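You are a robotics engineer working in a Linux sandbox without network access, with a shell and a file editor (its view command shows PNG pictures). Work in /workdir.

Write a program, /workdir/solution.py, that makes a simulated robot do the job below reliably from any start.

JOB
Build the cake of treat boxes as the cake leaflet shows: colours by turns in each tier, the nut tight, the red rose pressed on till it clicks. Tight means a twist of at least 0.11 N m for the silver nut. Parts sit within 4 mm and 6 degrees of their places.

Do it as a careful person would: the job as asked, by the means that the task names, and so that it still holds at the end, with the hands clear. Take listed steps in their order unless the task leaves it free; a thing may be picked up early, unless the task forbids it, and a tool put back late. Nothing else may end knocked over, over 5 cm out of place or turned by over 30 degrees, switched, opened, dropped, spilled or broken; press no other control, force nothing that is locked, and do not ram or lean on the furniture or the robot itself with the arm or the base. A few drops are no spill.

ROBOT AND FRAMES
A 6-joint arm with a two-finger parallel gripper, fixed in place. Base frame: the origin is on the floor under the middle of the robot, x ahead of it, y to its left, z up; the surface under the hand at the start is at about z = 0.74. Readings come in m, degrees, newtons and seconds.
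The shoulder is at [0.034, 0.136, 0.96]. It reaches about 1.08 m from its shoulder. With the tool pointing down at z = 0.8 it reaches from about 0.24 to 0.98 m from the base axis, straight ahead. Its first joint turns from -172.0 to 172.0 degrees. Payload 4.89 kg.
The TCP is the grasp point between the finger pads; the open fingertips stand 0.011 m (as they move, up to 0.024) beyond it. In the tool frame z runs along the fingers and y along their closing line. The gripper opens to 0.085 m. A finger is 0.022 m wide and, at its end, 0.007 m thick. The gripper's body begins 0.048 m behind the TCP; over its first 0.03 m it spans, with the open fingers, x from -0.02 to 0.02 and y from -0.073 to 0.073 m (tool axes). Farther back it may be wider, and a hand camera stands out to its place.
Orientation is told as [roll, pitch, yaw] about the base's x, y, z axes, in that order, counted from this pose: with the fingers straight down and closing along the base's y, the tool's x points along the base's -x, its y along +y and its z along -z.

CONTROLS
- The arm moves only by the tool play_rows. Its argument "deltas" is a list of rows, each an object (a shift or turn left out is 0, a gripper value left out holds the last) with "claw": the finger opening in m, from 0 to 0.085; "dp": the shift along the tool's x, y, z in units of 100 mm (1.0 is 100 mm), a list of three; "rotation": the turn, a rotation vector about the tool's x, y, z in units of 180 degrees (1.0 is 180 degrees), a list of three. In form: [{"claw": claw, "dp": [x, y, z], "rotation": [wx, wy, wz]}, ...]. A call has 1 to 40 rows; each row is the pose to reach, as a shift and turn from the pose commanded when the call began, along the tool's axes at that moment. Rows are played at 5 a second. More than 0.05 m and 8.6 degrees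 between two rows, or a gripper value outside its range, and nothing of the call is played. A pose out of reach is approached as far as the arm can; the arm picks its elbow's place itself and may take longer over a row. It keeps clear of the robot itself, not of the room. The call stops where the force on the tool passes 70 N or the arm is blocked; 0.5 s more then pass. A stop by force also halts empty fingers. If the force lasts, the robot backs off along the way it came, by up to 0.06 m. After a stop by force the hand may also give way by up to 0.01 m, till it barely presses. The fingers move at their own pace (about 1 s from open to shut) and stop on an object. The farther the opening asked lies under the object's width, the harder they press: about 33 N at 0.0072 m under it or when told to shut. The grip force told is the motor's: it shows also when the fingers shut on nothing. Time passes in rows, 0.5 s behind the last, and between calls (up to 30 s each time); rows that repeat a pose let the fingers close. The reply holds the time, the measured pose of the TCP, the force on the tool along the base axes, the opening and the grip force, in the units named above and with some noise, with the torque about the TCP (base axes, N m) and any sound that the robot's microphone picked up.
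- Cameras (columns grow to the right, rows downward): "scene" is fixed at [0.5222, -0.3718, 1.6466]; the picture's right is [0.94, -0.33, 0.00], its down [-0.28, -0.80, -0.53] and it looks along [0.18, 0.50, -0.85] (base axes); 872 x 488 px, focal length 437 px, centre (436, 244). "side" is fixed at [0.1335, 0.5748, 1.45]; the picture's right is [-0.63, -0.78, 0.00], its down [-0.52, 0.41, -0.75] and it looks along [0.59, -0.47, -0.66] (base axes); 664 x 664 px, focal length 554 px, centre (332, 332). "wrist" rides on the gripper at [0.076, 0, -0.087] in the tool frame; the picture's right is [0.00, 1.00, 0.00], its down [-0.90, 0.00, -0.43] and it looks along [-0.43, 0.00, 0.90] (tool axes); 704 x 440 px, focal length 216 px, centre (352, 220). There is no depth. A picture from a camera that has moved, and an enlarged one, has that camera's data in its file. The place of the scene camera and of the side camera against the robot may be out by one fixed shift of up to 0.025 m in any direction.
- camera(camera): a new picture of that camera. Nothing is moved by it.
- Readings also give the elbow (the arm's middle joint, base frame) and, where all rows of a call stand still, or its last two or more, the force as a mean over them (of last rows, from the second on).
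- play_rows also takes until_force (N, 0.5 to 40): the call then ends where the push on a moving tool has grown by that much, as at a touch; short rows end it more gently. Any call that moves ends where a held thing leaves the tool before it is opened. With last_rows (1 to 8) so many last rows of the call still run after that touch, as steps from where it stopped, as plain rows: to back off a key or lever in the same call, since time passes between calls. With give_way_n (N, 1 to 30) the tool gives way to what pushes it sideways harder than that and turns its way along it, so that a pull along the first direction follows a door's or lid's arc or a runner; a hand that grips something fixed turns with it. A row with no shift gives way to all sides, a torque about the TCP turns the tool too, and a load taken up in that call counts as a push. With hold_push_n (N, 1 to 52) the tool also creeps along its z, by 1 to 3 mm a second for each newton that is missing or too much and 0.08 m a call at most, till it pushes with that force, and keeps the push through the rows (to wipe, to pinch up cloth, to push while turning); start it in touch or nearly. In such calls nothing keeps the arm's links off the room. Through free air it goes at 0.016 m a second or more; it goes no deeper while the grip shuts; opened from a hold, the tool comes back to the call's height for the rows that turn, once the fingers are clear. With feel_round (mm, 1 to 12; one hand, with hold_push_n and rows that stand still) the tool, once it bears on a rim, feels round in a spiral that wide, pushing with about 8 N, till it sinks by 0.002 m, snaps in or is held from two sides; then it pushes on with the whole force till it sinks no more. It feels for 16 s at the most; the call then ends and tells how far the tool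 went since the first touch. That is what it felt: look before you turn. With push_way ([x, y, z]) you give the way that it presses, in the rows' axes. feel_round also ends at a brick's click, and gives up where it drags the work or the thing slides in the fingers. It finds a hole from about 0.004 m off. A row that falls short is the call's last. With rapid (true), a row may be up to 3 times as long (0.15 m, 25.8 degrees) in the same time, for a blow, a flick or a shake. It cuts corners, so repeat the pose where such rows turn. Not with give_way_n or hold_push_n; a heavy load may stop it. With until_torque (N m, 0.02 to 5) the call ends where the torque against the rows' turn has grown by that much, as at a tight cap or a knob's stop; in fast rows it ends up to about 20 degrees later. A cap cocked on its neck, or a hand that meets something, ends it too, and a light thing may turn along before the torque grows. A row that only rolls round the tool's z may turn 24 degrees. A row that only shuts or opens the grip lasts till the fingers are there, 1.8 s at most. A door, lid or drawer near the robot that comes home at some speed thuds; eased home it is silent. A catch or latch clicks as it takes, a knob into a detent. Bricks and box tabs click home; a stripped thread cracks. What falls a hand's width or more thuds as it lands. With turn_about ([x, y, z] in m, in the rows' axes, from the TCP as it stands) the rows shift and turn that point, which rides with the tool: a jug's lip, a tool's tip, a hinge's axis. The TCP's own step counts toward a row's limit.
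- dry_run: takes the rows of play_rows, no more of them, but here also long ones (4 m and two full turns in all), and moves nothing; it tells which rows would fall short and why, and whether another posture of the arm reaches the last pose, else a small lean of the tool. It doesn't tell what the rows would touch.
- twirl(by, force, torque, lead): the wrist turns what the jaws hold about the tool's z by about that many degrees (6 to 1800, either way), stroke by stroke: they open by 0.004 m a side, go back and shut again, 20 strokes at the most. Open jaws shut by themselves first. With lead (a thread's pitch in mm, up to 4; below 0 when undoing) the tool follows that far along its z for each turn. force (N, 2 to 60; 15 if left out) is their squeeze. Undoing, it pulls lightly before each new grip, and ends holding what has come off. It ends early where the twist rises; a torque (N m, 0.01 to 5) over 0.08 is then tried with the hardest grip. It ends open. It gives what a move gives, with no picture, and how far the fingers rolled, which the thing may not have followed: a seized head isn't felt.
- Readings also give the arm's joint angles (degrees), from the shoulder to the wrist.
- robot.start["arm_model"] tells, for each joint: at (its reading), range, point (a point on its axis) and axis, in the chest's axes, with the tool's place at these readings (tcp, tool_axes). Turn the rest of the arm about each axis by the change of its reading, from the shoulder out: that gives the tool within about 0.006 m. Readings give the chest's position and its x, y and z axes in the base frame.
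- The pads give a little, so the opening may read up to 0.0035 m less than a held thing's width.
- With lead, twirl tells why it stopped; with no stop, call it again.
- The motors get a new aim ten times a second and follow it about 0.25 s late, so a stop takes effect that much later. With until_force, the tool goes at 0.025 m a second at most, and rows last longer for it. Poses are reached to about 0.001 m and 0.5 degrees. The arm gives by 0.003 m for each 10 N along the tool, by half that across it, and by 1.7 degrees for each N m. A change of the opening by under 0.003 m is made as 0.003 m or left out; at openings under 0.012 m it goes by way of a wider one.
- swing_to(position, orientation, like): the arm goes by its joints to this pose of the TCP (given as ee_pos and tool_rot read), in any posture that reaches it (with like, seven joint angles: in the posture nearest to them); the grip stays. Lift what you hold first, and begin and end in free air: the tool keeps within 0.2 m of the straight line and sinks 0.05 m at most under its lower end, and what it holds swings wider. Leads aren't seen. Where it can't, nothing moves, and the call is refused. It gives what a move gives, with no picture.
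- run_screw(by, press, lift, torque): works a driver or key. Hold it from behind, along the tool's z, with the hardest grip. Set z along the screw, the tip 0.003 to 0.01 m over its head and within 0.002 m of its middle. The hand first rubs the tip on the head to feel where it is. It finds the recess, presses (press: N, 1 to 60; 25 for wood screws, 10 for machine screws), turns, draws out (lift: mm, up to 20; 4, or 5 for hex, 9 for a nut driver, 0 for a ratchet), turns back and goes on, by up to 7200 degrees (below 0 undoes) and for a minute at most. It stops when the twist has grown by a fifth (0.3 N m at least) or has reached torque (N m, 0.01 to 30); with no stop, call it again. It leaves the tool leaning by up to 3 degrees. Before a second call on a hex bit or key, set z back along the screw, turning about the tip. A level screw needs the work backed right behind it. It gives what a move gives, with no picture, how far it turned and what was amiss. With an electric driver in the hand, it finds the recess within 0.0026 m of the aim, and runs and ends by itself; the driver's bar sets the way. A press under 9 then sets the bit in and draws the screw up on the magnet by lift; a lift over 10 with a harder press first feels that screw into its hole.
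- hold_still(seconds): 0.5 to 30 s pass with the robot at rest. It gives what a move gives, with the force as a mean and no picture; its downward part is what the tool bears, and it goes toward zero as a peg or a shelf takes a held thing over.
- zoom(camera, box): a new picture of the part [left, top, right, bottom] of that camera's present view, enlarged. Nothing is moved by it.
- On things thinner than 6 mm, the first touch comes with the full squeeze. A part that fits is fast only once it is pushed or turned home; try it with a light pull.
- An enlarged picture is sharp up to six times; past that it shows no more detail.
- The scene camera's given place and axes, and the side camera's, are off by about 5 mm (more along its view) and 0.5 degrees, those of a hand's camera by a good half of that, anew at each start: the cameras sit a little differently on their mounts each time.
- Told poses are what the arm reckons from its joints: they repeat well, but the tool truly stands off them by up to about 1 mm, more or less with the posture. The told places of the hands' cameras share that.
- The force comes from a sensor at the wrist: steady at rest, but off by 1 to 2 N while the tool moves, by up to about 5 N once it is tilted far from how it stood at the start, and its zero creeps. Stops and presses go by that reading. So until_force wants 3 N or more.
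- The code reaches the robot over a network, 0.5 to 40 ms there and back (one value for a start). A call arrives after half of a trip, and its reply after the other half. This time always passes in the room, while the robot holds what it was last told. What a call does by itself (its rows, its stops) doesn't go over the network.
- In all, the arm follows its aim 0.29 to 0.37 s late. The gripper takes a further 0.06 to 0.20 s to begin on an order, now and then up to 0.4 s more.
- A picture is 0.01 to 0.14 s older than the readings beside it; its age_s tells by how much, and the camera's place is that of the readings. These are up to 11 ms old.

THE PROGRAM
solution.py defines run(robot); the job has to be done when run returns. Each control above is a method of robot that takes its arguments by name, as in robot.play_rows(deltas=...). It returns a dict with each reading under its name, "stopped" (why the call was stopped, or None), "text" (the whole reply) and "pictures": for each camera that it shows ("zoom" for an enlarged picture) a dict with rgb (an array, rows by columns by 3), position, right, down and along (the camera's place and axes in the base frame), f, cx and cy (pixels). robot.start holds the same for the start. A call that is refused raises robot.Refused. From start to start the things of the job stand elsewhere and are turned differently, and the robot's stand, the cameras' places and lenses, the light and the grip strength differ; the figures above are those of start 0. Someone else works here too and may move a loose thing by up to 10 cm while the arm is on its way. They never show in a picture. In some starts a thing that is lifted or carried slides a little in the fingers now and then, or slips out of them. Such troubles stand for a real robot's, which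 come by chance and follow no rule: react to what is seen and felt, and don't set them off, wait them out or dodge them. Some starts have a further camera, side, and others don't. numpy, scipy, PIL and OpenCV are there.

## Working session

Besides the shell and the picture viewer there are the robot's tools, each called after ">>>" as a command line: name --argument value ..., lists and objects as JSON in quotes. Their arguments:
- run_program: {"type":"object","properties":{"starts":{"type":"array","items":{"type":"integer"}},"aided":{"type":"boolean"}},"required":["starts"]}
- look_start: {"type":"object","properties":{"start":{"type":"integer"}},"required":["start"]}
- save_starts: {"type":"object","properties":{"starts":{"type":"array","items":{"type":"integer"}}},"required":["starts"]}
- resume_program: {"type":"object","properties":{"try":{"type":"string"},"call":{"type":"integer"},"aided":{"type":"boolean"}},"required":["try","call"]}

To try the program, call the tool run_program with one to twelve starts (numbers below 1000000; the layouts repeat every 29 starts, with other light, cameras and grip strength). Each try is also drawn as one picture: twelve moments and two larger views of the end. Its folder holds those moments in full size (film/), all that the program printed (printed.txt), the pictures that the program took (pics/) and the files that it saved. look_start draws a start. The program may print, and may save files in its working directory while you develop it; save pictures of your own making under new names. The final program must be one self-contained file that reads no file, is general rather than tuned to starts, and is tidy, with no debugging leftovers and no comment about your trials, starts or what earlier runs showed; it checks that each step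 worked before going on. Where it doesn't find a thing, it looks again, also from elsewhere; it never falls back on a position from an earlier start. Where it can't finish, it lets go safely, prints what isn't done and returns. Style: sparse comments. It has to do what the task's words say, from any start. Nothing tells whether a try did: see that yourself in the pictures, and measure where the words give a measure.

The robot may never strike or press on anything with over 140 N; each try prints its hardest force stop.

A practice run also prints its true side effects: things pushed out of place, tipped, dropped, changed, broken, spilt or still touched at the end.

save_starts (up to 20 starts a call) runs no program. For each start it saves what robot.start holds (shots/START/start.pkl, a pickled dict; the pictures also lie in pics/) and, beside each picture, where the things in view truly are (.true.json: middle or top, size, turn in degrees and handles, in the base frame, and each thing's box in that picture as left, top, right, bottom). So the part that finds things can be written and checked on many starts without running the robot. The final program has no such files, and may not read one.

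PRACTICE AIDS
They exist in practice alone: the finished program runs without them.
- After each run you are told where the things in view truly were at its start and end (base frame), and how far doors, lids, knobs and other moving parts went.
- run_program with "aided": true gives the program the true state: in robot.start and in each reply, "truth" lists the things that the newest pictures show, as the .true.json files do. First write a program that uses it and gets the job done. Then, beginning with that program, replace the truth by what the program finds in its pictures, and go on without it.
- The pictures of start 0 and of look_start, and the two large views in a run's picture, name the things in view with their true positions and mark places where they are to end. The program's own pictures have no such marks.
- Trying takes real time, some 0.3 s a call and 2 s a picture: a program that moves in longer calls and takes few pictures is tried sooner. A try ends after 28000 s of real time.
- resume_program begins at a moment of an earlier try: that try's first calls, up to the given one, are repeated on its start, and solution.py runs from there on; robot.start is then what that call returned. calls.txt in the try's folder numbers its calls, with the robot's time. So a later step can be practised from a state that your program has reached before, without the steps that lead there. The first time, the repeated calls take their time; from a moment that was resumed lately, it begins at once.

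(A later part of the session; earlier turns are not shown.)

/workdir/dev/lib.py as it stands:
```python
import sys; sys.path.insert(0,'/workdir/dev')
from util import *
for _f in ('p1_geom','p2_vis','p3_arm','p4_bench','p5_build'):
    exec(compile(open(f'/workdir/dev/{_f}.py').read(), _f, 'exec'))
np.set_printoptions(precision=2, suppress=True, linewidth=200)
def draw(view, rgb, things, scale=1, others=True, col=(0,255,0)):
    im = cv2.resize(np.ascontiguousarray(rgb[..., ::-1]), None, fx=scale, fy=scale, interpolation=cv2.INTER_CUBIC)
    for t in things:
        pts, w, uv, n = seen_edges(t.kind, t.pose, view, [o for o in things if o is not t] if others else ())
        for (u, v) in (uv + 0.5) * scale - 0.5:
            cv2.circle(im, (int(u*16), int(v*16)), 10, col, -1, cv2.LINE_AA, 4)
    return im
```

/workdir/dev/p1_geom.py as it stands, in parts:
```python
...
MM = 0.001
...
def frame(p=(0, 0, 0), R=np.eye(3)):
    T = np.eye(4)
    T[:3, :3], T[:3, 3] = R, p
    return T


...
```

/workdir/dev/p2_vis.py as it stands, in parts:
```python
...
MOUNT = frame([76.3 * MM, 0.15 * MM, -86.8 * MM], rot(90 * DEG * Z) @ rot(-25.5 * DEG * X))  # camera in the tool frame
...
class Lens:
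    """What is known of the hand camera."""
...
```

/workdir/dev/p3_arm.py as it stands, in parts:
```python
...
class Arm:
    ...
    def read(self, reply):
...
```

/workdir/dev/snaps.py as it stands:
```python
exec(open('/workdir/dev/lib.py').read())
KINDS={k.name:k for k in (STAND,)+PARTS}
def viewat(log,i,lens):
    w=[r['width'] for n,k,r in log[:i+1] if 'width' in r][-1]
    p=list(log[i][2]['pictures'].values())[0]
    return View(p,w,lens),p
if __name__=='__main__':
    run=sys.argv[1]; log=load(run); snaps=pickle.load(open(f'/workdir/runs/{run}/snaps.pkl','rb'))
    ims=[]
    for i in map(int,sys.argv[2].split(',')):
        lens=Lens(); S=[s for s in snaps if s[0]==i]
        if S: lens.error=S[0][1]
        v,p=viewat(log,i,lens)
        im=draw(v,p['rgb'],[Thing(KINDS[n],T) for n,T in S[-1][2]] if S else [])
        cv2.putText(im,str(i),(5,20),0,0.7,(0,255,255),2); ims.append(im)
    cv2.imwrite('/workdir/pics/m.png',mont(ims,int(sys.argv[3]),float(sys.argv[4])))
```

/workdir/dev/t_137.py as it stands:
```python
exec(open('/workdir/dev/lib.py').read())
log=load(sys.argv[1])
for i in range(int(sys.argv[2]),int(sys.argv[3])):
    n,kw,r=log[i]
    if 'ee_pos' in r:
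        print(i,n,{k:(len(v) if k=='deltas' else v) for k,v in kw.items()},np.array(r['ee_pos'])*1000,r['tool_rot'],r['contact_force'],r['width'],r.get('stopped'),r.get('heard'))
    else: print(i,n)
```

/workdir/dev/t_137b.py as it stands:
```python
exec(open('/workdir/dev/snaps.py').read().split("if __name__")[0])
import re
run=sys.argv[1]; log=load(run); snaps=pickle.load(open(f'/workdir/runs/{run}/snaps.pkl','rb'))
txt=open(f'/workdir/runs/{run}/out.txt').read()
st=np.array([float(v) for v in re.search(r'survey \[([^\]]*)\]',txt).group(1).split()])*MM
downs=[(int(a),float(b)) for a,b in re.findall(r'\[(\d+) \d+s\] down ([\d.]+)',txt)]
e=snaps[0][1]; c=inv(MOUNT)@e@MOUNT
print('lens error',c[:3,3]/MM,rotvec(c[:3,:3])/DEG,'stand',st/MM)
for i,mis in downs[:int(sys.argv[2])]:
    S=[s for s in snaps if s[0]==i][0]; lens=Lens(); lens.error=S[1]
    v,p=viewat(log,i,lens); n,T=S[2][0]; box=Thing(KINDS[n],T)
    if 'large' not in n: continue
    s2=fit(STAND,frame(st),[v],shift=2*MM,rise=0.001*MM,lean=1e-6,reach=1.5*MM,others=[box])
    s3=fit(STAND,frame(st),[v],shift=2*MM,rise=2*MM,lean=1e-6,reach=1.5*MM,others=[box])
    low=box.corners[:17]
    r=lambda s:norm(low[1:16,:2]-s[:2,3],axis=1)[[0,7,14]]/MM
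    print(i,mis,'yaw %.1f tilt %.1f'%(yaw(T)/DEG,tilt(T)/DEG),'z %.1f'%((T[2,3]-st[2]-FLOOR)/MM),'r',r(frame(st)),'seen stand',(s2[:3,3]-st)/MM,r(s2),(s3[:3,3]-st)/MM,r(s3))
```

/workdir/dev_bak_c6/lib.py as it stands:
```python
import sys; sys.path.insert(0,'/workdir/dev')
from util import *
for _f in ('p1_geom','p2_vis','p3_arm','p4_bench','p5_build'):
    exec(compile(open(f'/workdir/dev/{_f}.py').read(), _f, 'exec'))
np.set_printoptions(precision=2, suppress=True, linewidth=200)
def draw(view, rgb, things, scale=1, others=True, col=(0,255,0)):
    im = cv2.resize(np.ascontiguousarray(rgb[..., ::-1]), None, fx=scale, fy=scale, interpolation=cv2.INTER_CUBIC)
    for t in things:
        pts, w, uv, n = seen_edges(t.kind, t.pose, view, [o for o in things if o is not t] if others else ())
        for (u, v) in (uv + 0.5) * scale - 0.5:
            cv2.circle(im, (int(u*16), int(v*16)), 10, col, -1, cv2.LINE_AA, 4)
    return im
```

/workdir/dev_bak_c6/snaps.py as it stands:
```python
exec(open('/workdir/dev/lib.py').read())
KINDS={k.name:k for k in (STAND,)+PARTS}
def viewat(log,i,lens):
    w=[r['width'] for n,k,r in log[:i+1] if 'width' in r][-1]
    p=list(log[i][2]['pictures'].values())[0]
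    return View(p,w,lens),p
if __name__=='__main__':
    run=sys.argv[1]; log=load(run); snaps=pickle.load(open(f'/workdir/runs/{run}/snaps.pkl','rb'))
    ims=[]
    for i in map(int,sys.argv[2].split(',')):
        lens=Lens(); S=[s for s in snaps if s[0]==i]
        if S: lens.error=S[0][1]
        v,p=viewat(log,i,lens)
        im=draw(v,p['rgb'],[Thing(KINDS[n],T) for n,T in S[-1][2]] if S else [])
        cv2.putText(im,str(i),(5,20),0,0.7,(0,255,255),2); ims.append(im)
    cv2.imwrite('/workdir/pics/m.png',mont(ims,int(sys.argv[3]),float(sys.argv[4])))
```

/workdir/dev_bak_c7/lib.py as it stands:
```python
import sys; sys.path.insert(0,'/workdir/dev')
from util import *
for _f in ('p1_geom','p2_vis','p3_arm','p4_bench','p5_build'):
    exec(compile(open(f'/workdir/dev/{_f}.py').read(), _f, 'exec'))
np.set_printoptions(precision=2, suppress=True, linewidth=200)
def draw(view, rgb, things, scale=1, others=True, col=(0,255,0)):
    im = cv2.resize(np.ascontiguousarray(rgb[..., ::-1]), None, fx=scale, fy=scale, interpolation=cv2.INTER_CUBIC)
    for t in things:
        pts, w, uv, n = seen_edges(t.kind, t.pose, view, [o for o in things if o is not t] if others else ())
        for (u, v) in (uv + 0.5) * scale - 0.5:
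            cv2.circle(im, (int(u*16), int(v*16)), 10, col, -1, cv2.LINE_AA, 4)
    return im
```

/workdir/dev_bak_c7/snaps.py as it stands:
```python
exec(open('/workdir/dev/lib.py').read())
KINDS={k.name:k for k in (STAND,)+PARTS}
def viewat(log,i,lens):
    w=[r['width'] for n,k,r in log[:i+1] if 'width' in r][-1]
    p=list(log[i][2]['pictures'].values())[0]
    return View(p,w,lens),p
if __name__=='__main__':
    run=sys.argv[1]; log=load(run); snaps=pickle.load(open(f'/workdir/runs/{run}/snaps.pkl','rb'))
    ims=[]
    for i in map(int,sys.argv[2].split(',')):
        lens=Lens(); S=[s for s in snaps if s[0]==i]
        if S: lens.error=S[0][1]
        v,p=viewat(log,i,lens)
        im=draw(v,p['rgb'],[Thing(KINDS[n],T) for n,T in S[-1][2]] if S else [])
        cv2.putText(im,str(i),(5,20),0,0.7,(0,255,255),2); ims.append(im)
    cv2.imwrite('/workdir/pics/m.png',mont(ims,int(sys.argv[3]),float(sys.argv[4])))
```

```bash
cd /workdir && for s in 137 123 178 135 177 192 144 120 150 141; do echo $s: $(grep -E 'mount|Trying|tight|built|Not done' runs/042_start$s/out.txt | cut -c1-100 | head -18); done; awk '/small cream|small green/{f=1} f' runs/042_start137/out.txt | grep -nE 'nut|rose|Trying|stock|hunt|aside|rests|blocked' | cut -c1-250 | head -70
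```

```text
137: [18 25s] mount [ 2.1 -0.19 1.29] Trying again: the large pink box does not sit in its place. Trying again: the large pink box does not sit in its place. Trying again: the large pink box does not sit in its place. Trying again: the large pink box does not sit in its place. The nut is tight at 0.21 N m. The cake is built.
123: [18 25s] mount [-1.24 -0.03 3.28] The nut is tight at 0.19 N m. The cake is built.
178: [18 24s] mount [ 1.12 -0.04 1.06] The nut is tight at 0.18 N m. The cake is built.
135: [18 24s] mount [ 0.13 -0.17 0.65] The nut is tight at 0.18 N m. The cake is built.
177: [18 24s] mount [ 0.15 -0.25 0.54] The nut is tight at 0.19 N m. The cake is built.
192: [18 24s] mount [ 0.11 -0.11 0.47] The nut is tight at 0.20 N m. The cake is built.
144: [18 25s] mount [-0.04 -0.33 0.66] The nut is tight at 0.18 N m. The cake is built.
120: [18 25s] mount [ 0.08 -0.06 0.47] The nut is tight at 0.19 N m. The cake is built.
150: [18 27s] mount [ 0.11 -0.12 0.55] The nut is tight at 0.22 N m. The cake is built.
141: [18 24s] mount [ 0.16 -0.11 0.46] The nut is tight at 0.17 N m. The cake is built.
1:[22 35s] survey [647.19  30.12 749.16] [ 0.44 -0.37] [0.79 0.43] [0.89 1.02] missing [] odd [<silver nut [435.   10.6 745.8] yaw -89 tilt 51 s 0.79>] doubtful [<small cream box [806.1  80.2 768.3] yaw -114 tilt 90 s 0.24>, <column [822.2 188.8 750.
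8:[37 95s] rests at 25.921243875038357 [ 1.7  0.6 -1. ]
72:Trying again: the large pink box does not sit in its place.
73:[173 333s] set aside <large pink box [728.2 -76.9 749.2] yaw 120 tilt 0 s 1.00>
84:[197 379s] stock missing [] odd [<silver nut [434.9  10.5 746. ] yaw -86 tilt 50 s 0.78>] doubtful [<small cream box [805.1  83.1 768.1] yaw -112 tilt 90 s 0.25>, <small cream box [822.1 -72.8 761.9] yaw -11 tilt 90 s 0.23>, <small cream box [814.
98:Trying again: the large pink box does not sit in its place.
99:[222 450s] set aside <large pink box [728.2 -76.9 749.2] yaw 120 tilt 0 s 1.00>
110:[246 497s] stock missing [] odd [<silver nut [434.6  10.8 746.5] yaw -96 tilt 50 s 0.81>] doubtful [<small cream box [816.7  63.5 761.9] yaw 28 tilt 90 s 0.28>, <small green box [596.1 -72.3 760.1] yaw 52 tilt 84 s 0.23>, <silver nut [809.7 377.9
124:Trying again: the large pink box does not sit in its place.
125:[271 568s] set aside <large pink box [728.2 -76.9 749.2] yaw 120 tilt 0 s 1.00>
136:[295 614s] stock missing [] odd [<red rose [472.3  78.9 749.7] yaw 0 tilt 3 s 0.80>, <silver nut [434.7  10.3 746. ] yaw -85 tilt 49 s 0.69>] doubtful [<small cream box [807.5  76.4 762. ] yaw 9 tilt 90 s 0.23>, <silver nut [604.1  96.  749.8] ya
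150:Trying again: the large pink box does not sit in its place.
151:[320 685s] set aside <large pink box [728.2 -76.9 749.2] yaw 120 tilt 0 s 1.00>
162:[344 732s] stock missing [] odd [<silver nut [434.8  10.2 745.9] yaw -85 tilt 50 s 0.76>] doubtful [<small cream box [806.9  88.4 768.2] yaw 119 tilt 90 s 0.23>, <small cream box [815.4  39.2 768.3] yaw -106 tilt 90 s 0.21>, <silver nut [764.2 41
200:[411 890s] rests at 68.04687084497817 [-0.2 -0.1  0.7]
258:[526 1095s] spot False 0.93 [<silver nut [434.6  11.  746.6] yaw 179 tilt 50 s 0.93>, <silver nut [423.6  33.8 749.2] yaw 0 tilt 0 s 0.23>]
260:[528 1100s] spot True 0.93 [<silver nut [434.6  11.  746.7] yaw 179 tilt 50 s 0.93>, <silver nut [424.8  28.  740.1] yaw 90 tilt 91 s 0.30>]
262:[530 1105s] spot False 0.88 [<silver nut [434.6  11.  746.6] yaw 179 tilt 50 s 0.91>]
266:[534 1111s] set aside <silver nut [468.2   3.1 749.2] yaw 120 tilt 0 s 1.00>
268:[542 1127s] spot False 0.99 [<silver nut [467.2   2.9 749.5] yaw -30 tilt 0 s 0.99>]
270:[544 1129s] spot False 0.96 [<silver nut [467.2   2.8 749.6] yaw -29 tilt 0 s 0.97>]
276:[555 1148s] rests at 124.59198932053883 [0.  0.3 0.5]
278:[561 1162s] check 0 <silver nut [647.1  30.3 873.7] yaw 1 tilt 0 s 0.86> misfit 0.4
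281:[568 1334s] STOPPED twirl the twist at the wrist rose to the torque asked for [0.647, 0.0296, 0.8952] 0.0351
282:[568 1334s] twirl the twist at the wrist rose to the torque asked for [647.06  30.05 895.12]
291:[585 1360s] nut <silver nut [647.3  30.1 867.8] yaw 0 tilt 0 s 0.86> [0.84 1.02]
292:The nut is tight at 0.21 N m.
293:[587 1365s] spot False 0.94 [<red rose [471.8  79.1 749.2] yaw 3 tilt 0 s 0.94>]
294:[589 1368s] spot False 0.85 [<red rose [472.1  79.4 749.3] yaw -8 tilt 0 s 0.89>]
299:[600 1386s] rests at 136.2442032187302 [-0.4 -0.3  1.4]
```

```bash
cd /workdir && export OMP_NUM_THREADS=1 OPENBLAS_NUM_THREADS=1 && grep -E 'down|check' runs/042_start137/out.txt | grep -v 's 0.0' | cut -c1-120 | head -70; python3 dev/t_137b.py 042_start137 24
```

```text
[43 109s] check 0 <column [647.   29.8 774.8] yaw 2 tilt 0 s 0.70> misfit 0.5
[57 135s] down 0.7 [-0.5  0.2 -0.7]
[60 138s] check 45 <large pink box [695.7  77.7 774.7] yaw 45 tilt 0 s 0.95> misfit 0.8
[76 172s] down 0.6 [ 0.2  0.1 -0.2]
[79 174s] check 90 <large blue box [647.   97.6 775.1] yaw 90 tilt 0 s 0.89> misfit 0.7
[93 198s] down 1.2 [ 0.4 -0.1 -0.5]
[96 201s] check 135 <large pink box [598.4  77.7 775.1] yaw 135 tilt 0 s 0.74> misfit 1.2
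[110 226s] down 0.9 [ 0.2 -0.3 -0.6]
[113 229s] check 180 <large blue box [578.5  30.5 775.1] yaw 180 tilt 0 s 0.86> misfit 0.9
[127 255s] down 0.8 [0.1 0.2 0. ]
[130 258s] check 225 <large pink box [599.1 -18.5 775. ] yaw -135 tilt 0 s 0.82> misfit 0.6
[144 285s] down 0.7 [0.  0.3 0.1]
[147 287s] check 270 <large blue box [647.1 -37.8 775.2] yaw -90 tilt 0 s 0.91> misfit 0.3
[162 319s] down 2.6 [0.2 0.3 2.9]
[167 325s] down 9.1 [-0.1  0.7  2.4]
[172 331s] down 8.6 [ 0.3 -0.1  3.3]
[185 360s] check 45 <large pink box [695.8  78.  774.5] yaw 45 tilt 0 s 0.86> misfit 0.8
[185 360s] check 90 <large blue box [647.   97.8 774.7] yaw 90 tilt 0 s 0.83> misfit 0.6
[185 360s] check 135 <large pink box [598.6  77.8 774.6] yaw 135 tilt 0 s 0.89> misfit 0.8
[185 360s] check 180 <large blue box [578.8  30.6 774.5] yaw 180 tilt 0 s 0.93> misfit 0.8
[185 360s] check 225 <large pink box [598.9 -18.6 774.6] yaw -135 tilt 0 s 0.86> misfit 0.8
[185 360s] check 270 <large blue box [646.4 -38.  774.5] yaw -90 tilt 0 s 0.79> misfit 1.0
[211 436s] down 2.8 [0.1 0.2 0.7]
[216 442s] down 7.9 [-1.1  1.2 -0.1]
[221 449s] down 9.1 [-0.1  0.7  1.8]
[234 478s] check 45 <large pink box [696.   77.9 774.3] yaw 45 tilt 0 s 0.82> misfit 1.0
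[234 478s] check 90 <large blue box [647.1  97.8 774.5] yaw 90 tilt 0 s 0.84> misfit 0.6
[234 478s] check 135 <large pink box [598.6  77.8 774.4] yaw 135 tilt 0 s 0.90> misfit 0.9
[234 478s] check 180 <large blue box [578.8  30.5 774.4] yaw 180 tilt 0 s 0.88> misfit 0.9
[234 478s] check 225 <large pink box [598.9 -18.6 774.4] yaw -135 tilt 0 s 0.88> misfit 1.0
[234 478s] check 270 <large blue box [646.3 -38.2 774.4] yaw -90 tilt 0 s 0.79> misfit 1.2
[260 554s] down 2.6 [ 0.5 -0.3  0.8]
[265 560s] down 9.7 [0.6 0.7 3.1]
[270 566s] down 9.2 [-0.5  0.5  2.8]
[283 595s] check 45 <large pink box [695.9  77.9 774.6] yaw 45 tilt 0 s 0.84> misfit 0.9
[283 595s] check 90 <large blue box [647.1  97.8 774.8] yaw 90 tilt 0 s 0.84> misfit 0.6
[283 595s] check 135 <large pink box [598.7  77.9 774.7] yaw 135 tilt 0 s 0.92> misfit 0.7
[283 595s] check 180 <large blue box [578.8  30.7 774.6] yaw 180 tilt 0 s 0.93> misfit 0.8
[283 595s] check 225 <large pink box [598.9 -18.5 774.7] yaw -135 tilt 0 s 0.90> misfit 0.8
[283 595s] check 270 <large blue box [646.2 -38.  774.7] yaw -90 tilt 0 s 0.79> misfit 1.1
[309 671s] down 2.5 [0.3 0.3 2.3]
[314 678s] down 7.7 [-0.8  1.3 -0.3]
[319 684s] down 9.5 [0.4 0.3 2.4]
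[332 712s] check 45 <large pink box [696.   77.8 774.3] yaw 45 tilt 0 s 0.88> misfit 1.1
[332 712s] check 90 <large blue box [647.1  97.7 774.5] yaw 90 tilt 0 s 0.86> misfit 0.7
[332 712s] check 135 <large pink box [598.7  77.8 774.3] yaw 135 tilt 0 s 0.89> misfit 1.0
[332 712s] check 180 <large blue box [578.7  30.5 774.3] yaw 180 tilt 0 s 0.94> misfit 0.9
[332 712s] check 225 <large pink box [598.6 -18.7 774.5] yaw -135 tilt 0 s 0.90> misfit 1.1
[332 712s] check 270 <large blue box [645.8 -38.6 774.4] yaw -90 tilt 0 s 0.78> misfit 1.7
[358 788s] down 2.5 [0.2 0.2 2.9]
[364 797s] down 2.1 [ 0.5 -0.2  0.7]
[370 806s] down 1.8 [0.1 0.5 3.1]
[373 808s] check 315 <large pink box [695.  -19.6 775.6] yaw -45 tilt 0 s 0.80> misfit 1.8
[389 842s] down 0.7 [-0.2  0.1  0.1]
[392 845s] check 360 <large blue box [715.   29.6 774.9] yaw 0 tilt 0 s 0.95> misfit 1.1
[396 856s] check 45 <large pink box [695.9  78.  774.7] yaw 45 tilt 0 s 0.90> misfit 0.8
[396 856s] check 90 <large blue box [647.2  97.7 774.8] yaw 90 tilt 0 s 0.83> misfit 0.6
[396 856s] check 135 <large pink box [598.7  77.8 774.7] yaw 135 tilt 0 s 0.91> misfit 0.8
[396 856s] check 180 <large blue box [578.8  30.6 774.6] yaw 180 tilt 0 s 0.95> misfit 0.8
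[396 856s] check 225 <large pink box [598.7 -18.5 774.7] yaw -135 tilt 0 s 0.90> misfit 0.8
[396 856s] check 270 <large blue box [645.7 -38.5 774.8] yaw -90 tilt 0 s 0.81> misfit 1.8
[396 856s] check 315 <large pink box [694.8 -19.9 774.7] yaw -45 tilt 0 s 0.94> misfit 2.2
[396 856s] check 360 <large blue box [715.2  29.6 774.6] yaw 1 tilt 0 s 0.88> misfit 1.2
[417 903s] check 0 <small plate [647.   30.5 817.7] yaw -2 tilt 0 s 0.68> misfit 0.6
[431 930s] down 0.9 [-0.1  0.3 -0.1]
[434 933s] check 30 <small green box [681.1  50.9 820.7] yaw 30 tilt 0 s 0.94> misfit 1.1
[448 959s] down 0.5 [-0.3  0.4  0.1]
[451 962s] check 90 <small cream box [647.2  70.5 820.9] yaw 90 tilt 0 s 0.80> misfit 1.0
[465 987s] down 0.6 [-0.1  0.7 -0.1]
[468 991s] check 150 <small green box [613.2  50.2 821. ] yaw 150 tilt 0 s 0.95> misfit 0.3
lens error [ 1.34  3.2  10.17] [ 0.05 -0.28  0.04] stand [647.19  30.12 749.16]
57 0.7 yaw 44.8 tilt 0.2 z -0.2 r [81.96 81.85 81.75] seen stand [ 0.46  0.13 -0.  ] [81.49 81.43 81.44] [0.35 0.56 0.71] [81.43 81.21 81.1 ]
76 0.6 yaw 89.8 tilt 0.1 z -0.3 r [81.54 81.72 81.95] seen stand [0.26 0.32 0.  ] [81.15 81.41 81.75] [ 1.    0.5  -0.61] [80.71 81.24 81.87]
93 1.2 yaw 134.9 tilt 0.2 z -0.1 r [82.27 82.63 82.88] seen stand [0.45 0.91 0.  ] [81.62 82.31 82.95] [0.67 0.8  0.28] [81.81 82.55 83.19]
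110 0.9 yaw -180.0 tilt 0.1 z -0.4 r [82.77 82.61 82.36] seen stand [ 0.47 -0.99 -0.  ] [83.58 83.09 82.44] [ 0.61 -0.86 -0.95] [83.66 83.23 82.62]
127 0.8 yaw -135.1 tilt 0.2 z -0.1 r [81.75 82.05 82.33] seen stand [-0.08  0.26 -0.  ] [81.78 82.18 82.54] [ 0.16  0.46 -1.16] [82.09 82.49 82.82]
144 0.7 yaw -90.1 tilt 0.3 z -0.6 r [81.65 81.61 81.61] seen stand [ 0.86  0.05 -0.  ] [82.03 81.67 81.35] [ 0.87  0.49 -1.56] [82.44 82.11 81.75]
162 2.6 yaw -43.6 tilt 1.4 z 2.2 r [82.83 82.19 81.51] seen stand [ 1.38 -0.08 -0.  ] [82.21 81.15 80.2 ] [ 0.93 -0.12 -1.74] [82.35 81.45 80.6 ]
167 9.1 yaw -43.9 tilt 0.8 z 10.9 r [85.69 85.45 84.73] seen stand [-0.48  0.38 -0.  ] [86.24 86.07 85.32] [ 1.53 -0.37 -0.53] [84.73 84.11 83.18]
172 8.6 yaw -44.0 tilt 0.4 z 10.8 r [85.15 85.05 84.51] seen stand [ 1.7   0.24 -0.  ] [84.69 84.02 83.05] [ 1.5   0.3  -0.86] [84.82 84.19 83.25]
211 2.8 yaw -43.7 tilt 1.3 z 1.9 r [83.77 83.13 82.32] seen stand [-0.14  0.91 -0.  ] [84.66 83.88 82.81] [-0.28  0.98 -0.77] [84.78 84.03 82.97]
216 7.9 yaw -45.2 tilt 1.3 z 9.1 r [84.02 84.25 84.15] seen stand [-0.13  0.43  0.  ] [84.46 84.64 84.45] [ 1.59  0.41 -0.98] [83.77 83.43 82.87]
221 9.1 yaw -44.1 tilt 0.7 z 10.8 r [85.82 85.46 84.61] seen stand [ 1.38 -0.84 -0.  ] [84.5  83.9  83.01] [ 1.36 -0.85 -0.04] [84.5  83.9  83.02]
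260 2.6 yaw -43.8 tilt 1.5 z 2.1 r [83.41 82.85 82.15] seen stand [ 0.12  1.24 -0.  ] [84.5  83.65 82.54] [ 0.01  1.29 -0.6 ] [84.59 83.76 82.66]
265 9.7 yaw -42.6 tilt 1.6 z 11.3 r [86.76 86.57 85.74] seen stand [-0.52  0.3  -0.  ] [87.26 87.16 86.34] [-0.73  0.3  -0.8 ] [87.35 87.31 86.53]
270 9.2 yaw -43.8 tilt 0.6 z 10.8 r [86.18 86.01 85.27] seen stand [ 0.96 -0.16 -0.  ] [85.64 85.21 84.33] [-0.68  0.48 -0.1 ] [86.89 86.82 86.09]
309 2.5 yaw -43.7 tilt 1.6 z 2.2 r [83.02 82.34 81.58] seen stand [ 2.03  0.84 -0.  ] [83.03 81.53 80.06] [ 1.84  0.77 -0.65] [83.03 81.6  80.21]
314 7.7 yaw -44.0 tilt 0.7 z 9.6 r [84.14 84.01 83.59] seen stand [ 1.37 -0.18 -0.  ] [83.42 82.91 82.26] [ 1.11 -0.1  -1.26] [83.6  83.15 82.52]
319 9.5 yaw -44.2 tilt 0.3 z 10.9 r [87.02 86.82 85.95] seen stand [-0.6  -0.06  0.  ] [87.22 87.2  86.47] [-0.61 -0.07  0.08] [87.21 87.21 86.48]
358 2.5 yaw -43.6 tilt 1.3 z 1.9 r [82.99 82.38 81.69] seen stand [ 2.09  0.89 -0.  ] [83.01 81.54 80.12] [ 2.05  0.89 -0.22] [83.03 81.58 80.17]
364 2.1 yaw -44.3 tilt 0.5 z 2.1 r [82.46 82.   81.52] seen stand [ 1.26 -0.03 -0.  ] [81.95 81.09 80.35] [ 0.91  0.06 -1.64] [82.17 81.4  80.71]
370 1.8 yaw -43.9 tilt 0.7 z 1.6 r [82.82 82.23 81.58] seen stand [ 2.03  0.9  -0.  ] [82.89 81.46 80.09] [ 2.01  0.92 -0.17] [82.91 81.49 80.12]
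389 0.7 yaw 0.2 tilt 0.2 z 0.1 r [82.29 82.01 81.71] seen stand [ 0.14  0.67 -0.  ] [82.42 81.87 81.34] [-0.43  0.69 -1.8 ] [82.95 82.44 81.86]
```

```bash
cd /workdir && export OMP_NUM_THREADS=1 OPENBLAS_NUM_THREADS=1 && python3 dev/t_137.py 042_start137 154 174 | cut -c1-220; python3 dev/snaps.py 042_start137 158,162,167,172 2 1.0; grep -n -A3 '^16[01]\b' runs/042_start137/calls.txt | cut -c1-300 | head; ls runs/042_start137/film
```

```text
154 play_rows {'deltas': 7, 'until_force': 10} [602.6 374.6 834.6] [-0.2, -0.2, 62.8] [0.0, 0.0, -0.4] 0.0171 None None
155 zoom
156 play_rows {'deltas': 26} [747.6  21.7 903. ] [-0.4, -0.1, -106.2] [0.0, 0.3, -0.7] 0.0171 None None
157 play_rows {'deltas': 11} [697.6 -21.2 908.1] [-0.4, -0.3, -165.1] [0.6, 0.1, -0.4] 0.0171 None None
158 zoom
159 play_rows {'deltas': 3} [695.6 -24.8 884.8] [-2.4, 1.7, -165.7] [0.2, -0.1, 0.2] 0.0171 None None
160 play_rows {'deltas': 12, 'until_force': 4} [693.9 -21.7 849.4] [-2.4, 1.6, -165.2] [0.1, 0.1, -0.4] 0.0171 None None
161 play_rows {'deltas': 6, 'until_force': 4} [694.1 -21.6 842.5] [-2.7, 1.2, -165.2] [0.2, 0.3, 2.9] 0.0171 None None
162 zoom
163 play_rows {'deltas': 7} [694.8 -24.7 905.5] [-3.0, 2.5, -166.8] [0.2, -0.1, -0.8] 0.0171 None None
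164 zoom
165 play_rows {'deltas': 3} [694.9 -26.1 883.9] [-3.3, 3.4, -165.4] [0.2, -0.1, 0.0] 0.0171 None None
166 play_rows {'deltas': 12, 'until_force': 4} [695.5 -24.6 850.7] [-3.3, 2.6, -165.4] [-0.1, 0.7, 2.4] 0.0171 stopped in row 11: the force on the tool changed by as much as was asked; the commanded pose now lies on the 
167 zoom
168 play_rows {'deltas': 7} [694.3 -25.4 904.7] [-2.9, 3.7, -166.4] [0.0, -0.2, -0.4] 0.0171 None None
169 zoom
170 play_rows {'deltas': 3} [695.1 -25.9 884.8] [-3.1, 3.5, -165.6] [0.3, -0.5, -0.1] 0.0171 None None
171 play_rows {'deltas': 12, 'until_force': 4} [695.  -24.1 850.6] [-3.1, 3.4, -165.6] [0.3, -0.1, 3.3] 0.0171 stopped in row 11: the force on the tool changed by as much as was asked; the commanded pose now lies on the 
172 zoom
173 hold_still {'seconds': 1.0} [695.3 -24.  850.2] [-3.0, 3.5, -165.6] [0.8, 0.6, 4.6] 0.0171 None None
160:160 317.0 s play_rows
161:161 318.9 s play_rows
162-162 318.9 s zoom
163-163 321.0 s play_rows
164-164 321.0 s zoom
00_0s.png
01_67s.png
02_97s.png
03_148s.png
04_220s.png
05_313s.png
06_413s.png
07_595s.png
08_850s.png
09_1105s.png
10_1233s.png
11_1396s.png
```

View /workdir/pics/m.png

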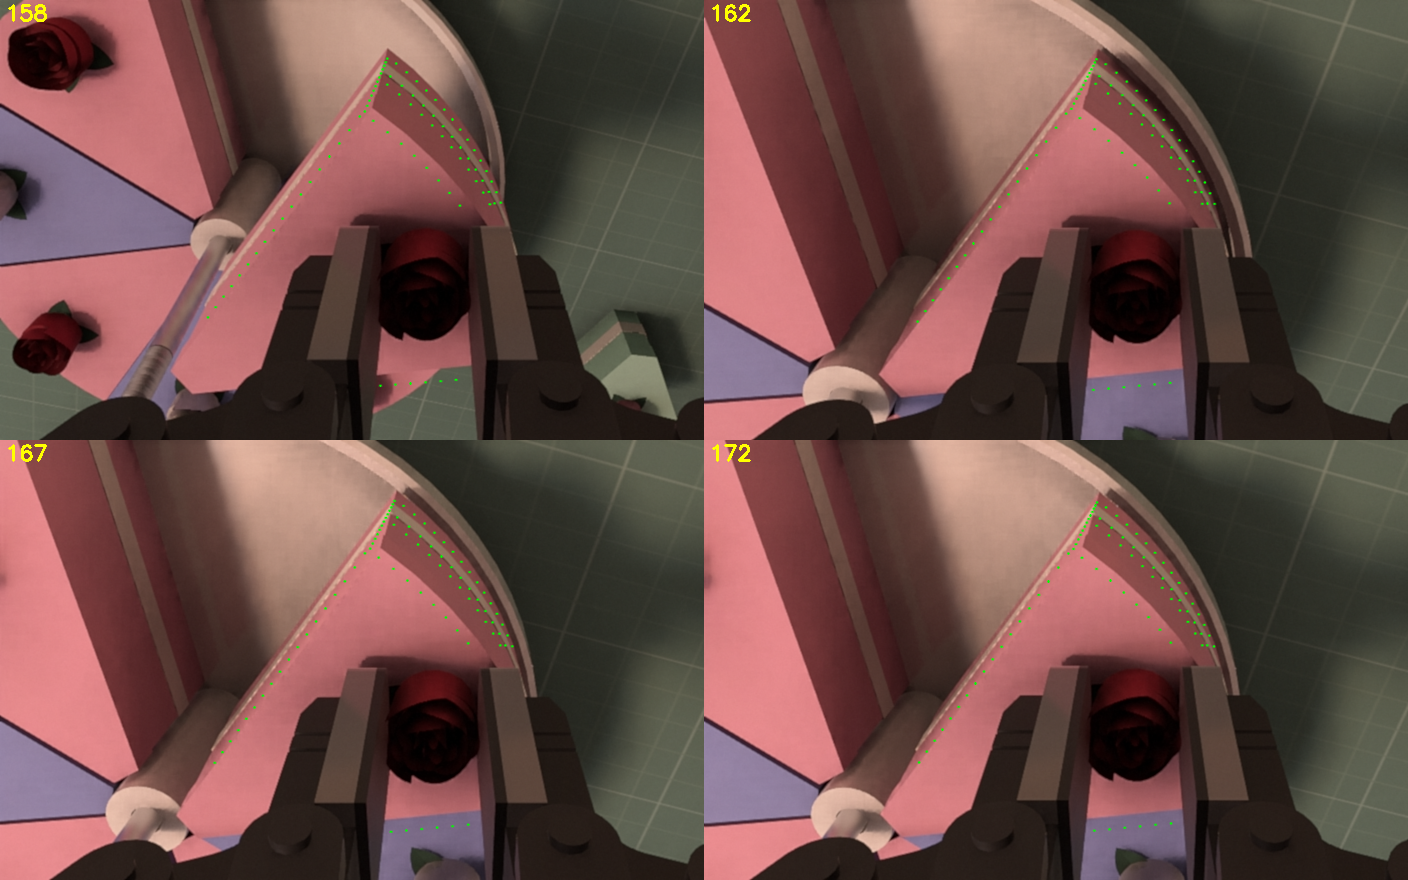

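```bash
cd /workdir && export OMP_NUM_THREADS=1 OPENBLAS_NUM_THREADS=1 && awk -F'[][ ]' '($2>=148 && $2<=175)||($2>=198 && $2<=222)||($2>=345 && $2<=373)' runs/042_start137/out.txt | cut -c1-150; python3 dev/snaps.py 042_start137 155,158,204,207 2 1.0
```

```text
[149 294s] spot False 1.01 [<large pink box [602.6 375.3 749.2] yaw -177 tilt 0 s 1.01>]
[151 297s] spot False 0.90 [<large pink box [602.5 375.4 749. ] yaw -177 tilt 0 s 0.95>]
[153 302s] gripped True 0.0171 [-0.1  0.3  0.2] lean 0
[155 304s] inspect [-0.12  0.52 -0.41] [ 0.26 -0.01 -0.01] 0.96
[158 312s] inspect [0.18 0.16 0.88] [-2.89 -1.04  0.15] 0.88
[162 319s] inspect [ 0.37 -0.14  0.6 ] [-1.14  0.08  1.27] 0.89
[162 319s] down 2.6 [0.2 0.3 2.9]
[164 321s] inspect [-0.42 -0.09 -0.08] [-0.47  0.07 -1.33] 0.87
[167 325s] inspect [ 0.13 -0.33  0.14] [-0.01  0.46  1.22] 0.94
[167 325s] down 9.1 [-0.1  0.7  2.4]
[169 327s] inspect [-0.21 -0.1  -0.05] [-0.35 -0.05 -1.02] 0.89
[172 331s] inspect [ 0.05 -0.34  0.08] [0.12 0.35 1.11] 0.95
[172 331s] down 8.6 [ 0.3 -0.1  3.3]
[173 333s] set aside <large pink box [728.2 -76.9 749.2] yaw 120 tilt 0 s 1.00>
[175 340s] inspect [-0.5  -0.42 -0.3 ] [ 0.38  0.38 -0.78] 0.91
[199 414s] spot False 0.92 [<large pink box [729.4 -75.6 749.2] yaw 120 tilt 0 s 0.92>]
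[201 416s] spot False 0.85 [<large pink box [729.4 -75.5 749.1] yaw 120 tilt 0 s 0.87>]
[203 421s] gripped True 0.0171 [-0.1  0.   0.4] lean 0
[205 423s] inspect [-0.37  0.24 -0.38] [0.15 0.24 0.04] 0.94
[207 430s] inspect [0.13 0.13 0.91] [-2.88 -1.04  0.12] 0.87
[211 436s] inspect [ 0.5  -0.55  0.61] [-1.25  0.05  1.34] 0.9
[211 436s] down 2.8 [0.1 0.2 0.7]
[213 438s] inspect [-0.21 -0.08  0.03] [-0.25  0.34 -0.12] 0.88
[216 442s] inspect [-0.57 -0.5   0.07] [-0.54  0.72 -0.19] 0.93
[216 442s] down 7.9 [-1.1  1.2 -0.1]
[218 445s] inspect [-0.38 -0.18 -0.06] [-0.56  0.12 -1.12] 0.93
[221 449s] inspect [ 0.16 -0.36  0.21] [0.13 0.3  0.84] 0.97
[221 449s] down 9.1 [-0.1  0.7  1.8]
[222 450s] set aside <large pink box [728.2 -76.9 749.2] yaw 120 tilt 0 s 1.00>
[346 766s] spot False 0.79 [<large pink box [729.6 -75.4 749.2] yaw 118 tilt 0 s 0.79>]
[348 769s] spot False 0.83 [<large pink box [729.6 -75.3 749.1] yaw 118 tilt 0 s 0.83>]
[350 774s] gripped True 0.0171 [0.1 0.3 0.5] lean 0
[352 776s] inspect [-0.16  0.21 -0.43] [0.08 0.02 0.  ] 0.93
[354 782s] inspect [0.16 0.05 0.87] [-2.95 -1.06  0.1 ] 0.88
[358 788s] inspect [ 0.32 -0.62  0.46] [-1.4   0.15  1.22] 0.91
[358 788s] down 2.5 [0.2 0.2 2.9]
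[360 790s] inspect [-0.25 -0.05 -0.05] [-0.19  0.36 -0.18] 0.92
[364 797s] inspect [ 0.06 -0.73  0.24] [-0.12  0.25  0.5 ] 0.96
[364 797s] down 2.1 [ 0.5 -0.2  0.7]
[366 799s] inspect [-0.3  -0.07 -0.34] [ 0.6   0.23 -0.92] 0.96
[370 806s] inspect [ 0.17 -0.08  0.3 ] [-0.67 -0.06  0.95] 0.97
[370 806s] down 1.8 [0.1 0.5 3.1]
[373 808s] check 315 <large pink box [695.  -19.6 775.6] yaw -45 tilt 0 s 0.80> misfit 1.8Traceback (most recent call last):
  File "/workdir/dev/snaps.py", line 13, in <module>
    v,p=viewat(log,i,lens)
        ~~~~~~^^^^^^^^^^^^
  File "/workdir/dev/snaps.py", line 5, in viewat
    p=list(log[i][2]['pictures'].values())[0]
      ~~~~~~~~~~~~~~~~~~~~~~~~~~~~~~~~~~~~^^^
IndexError: list index out of range
```

View /workdir/pics/m.png

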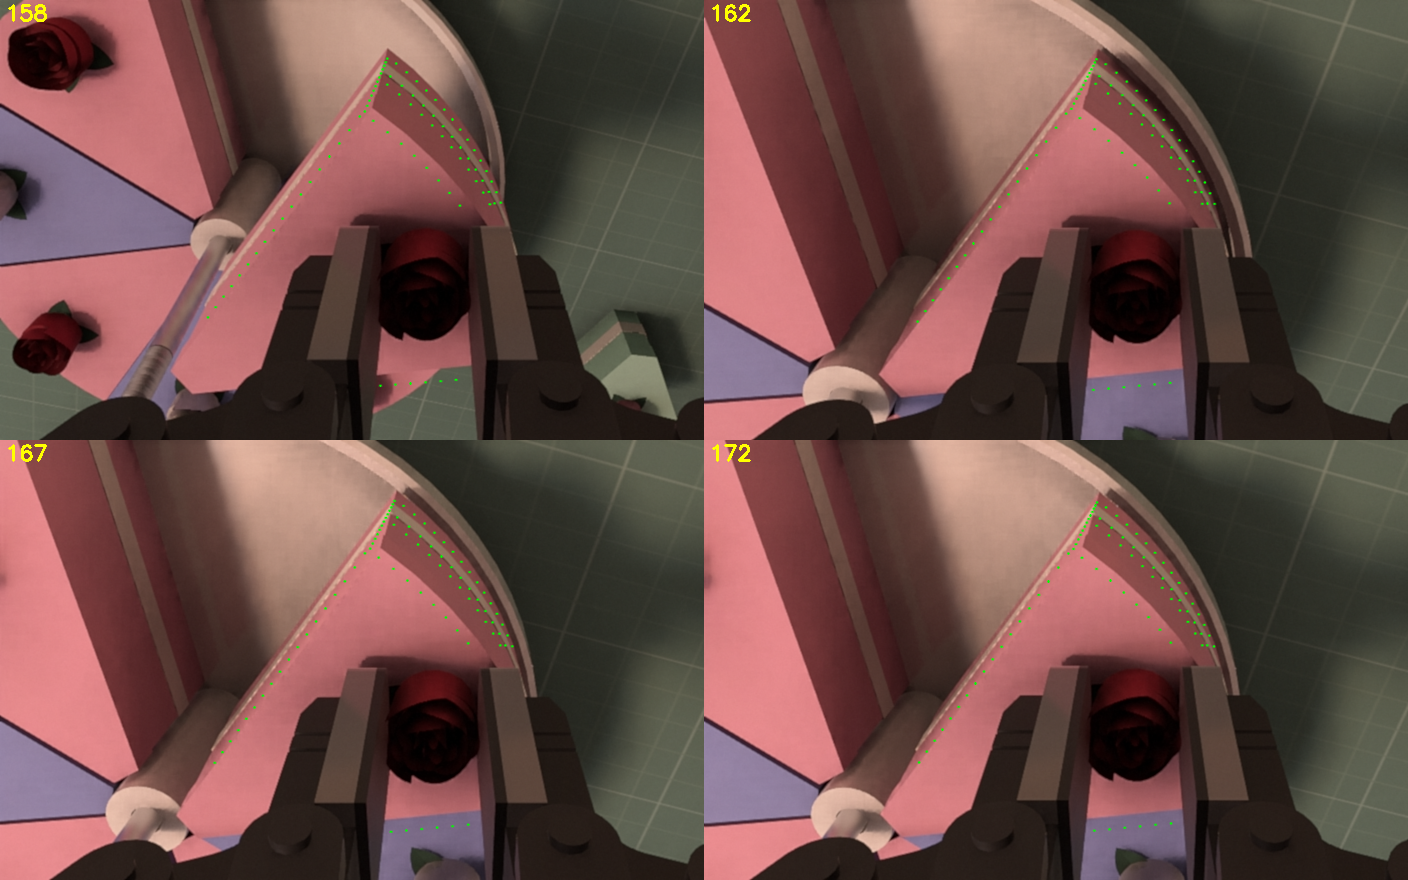

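```bash
cd /workdir && export OMP_NUM_THREADS=1 OPENBLAS_NUM_THREADS=1 && python3 - <<'EOF'
p='dev/snaps.py'; s=open(p).read()
s=s.replace("def viewat(log,i,lens):","""import re
def mountof(run):
    m=re.findall(r'mount \\[([^\\]]*)\\]',open(f'/workdir/runs/{run}/out.txt').read())
    return frame(sum(np.array([float(v) for v in x.split()]) for x in m)*MM)@MOUNT if m else MOUNT
def viewat(log,i,lens):""")
s=s.replace("lens=Lens(); S=","lens=Lens(); lens.mount=mountof(run); S=")
open(p,'w').write(s)
p='dev/t_137b.py'; s=open(p).read()
s=s.replace("lens=Lens();","lens=Lens(); lens.mount=mountof(run);")
open(p,'w').write(s)
EOF
python3 dev/snaps.py 042_start137 155,158,162,205 2 1.0
```

```text
(no output)
```

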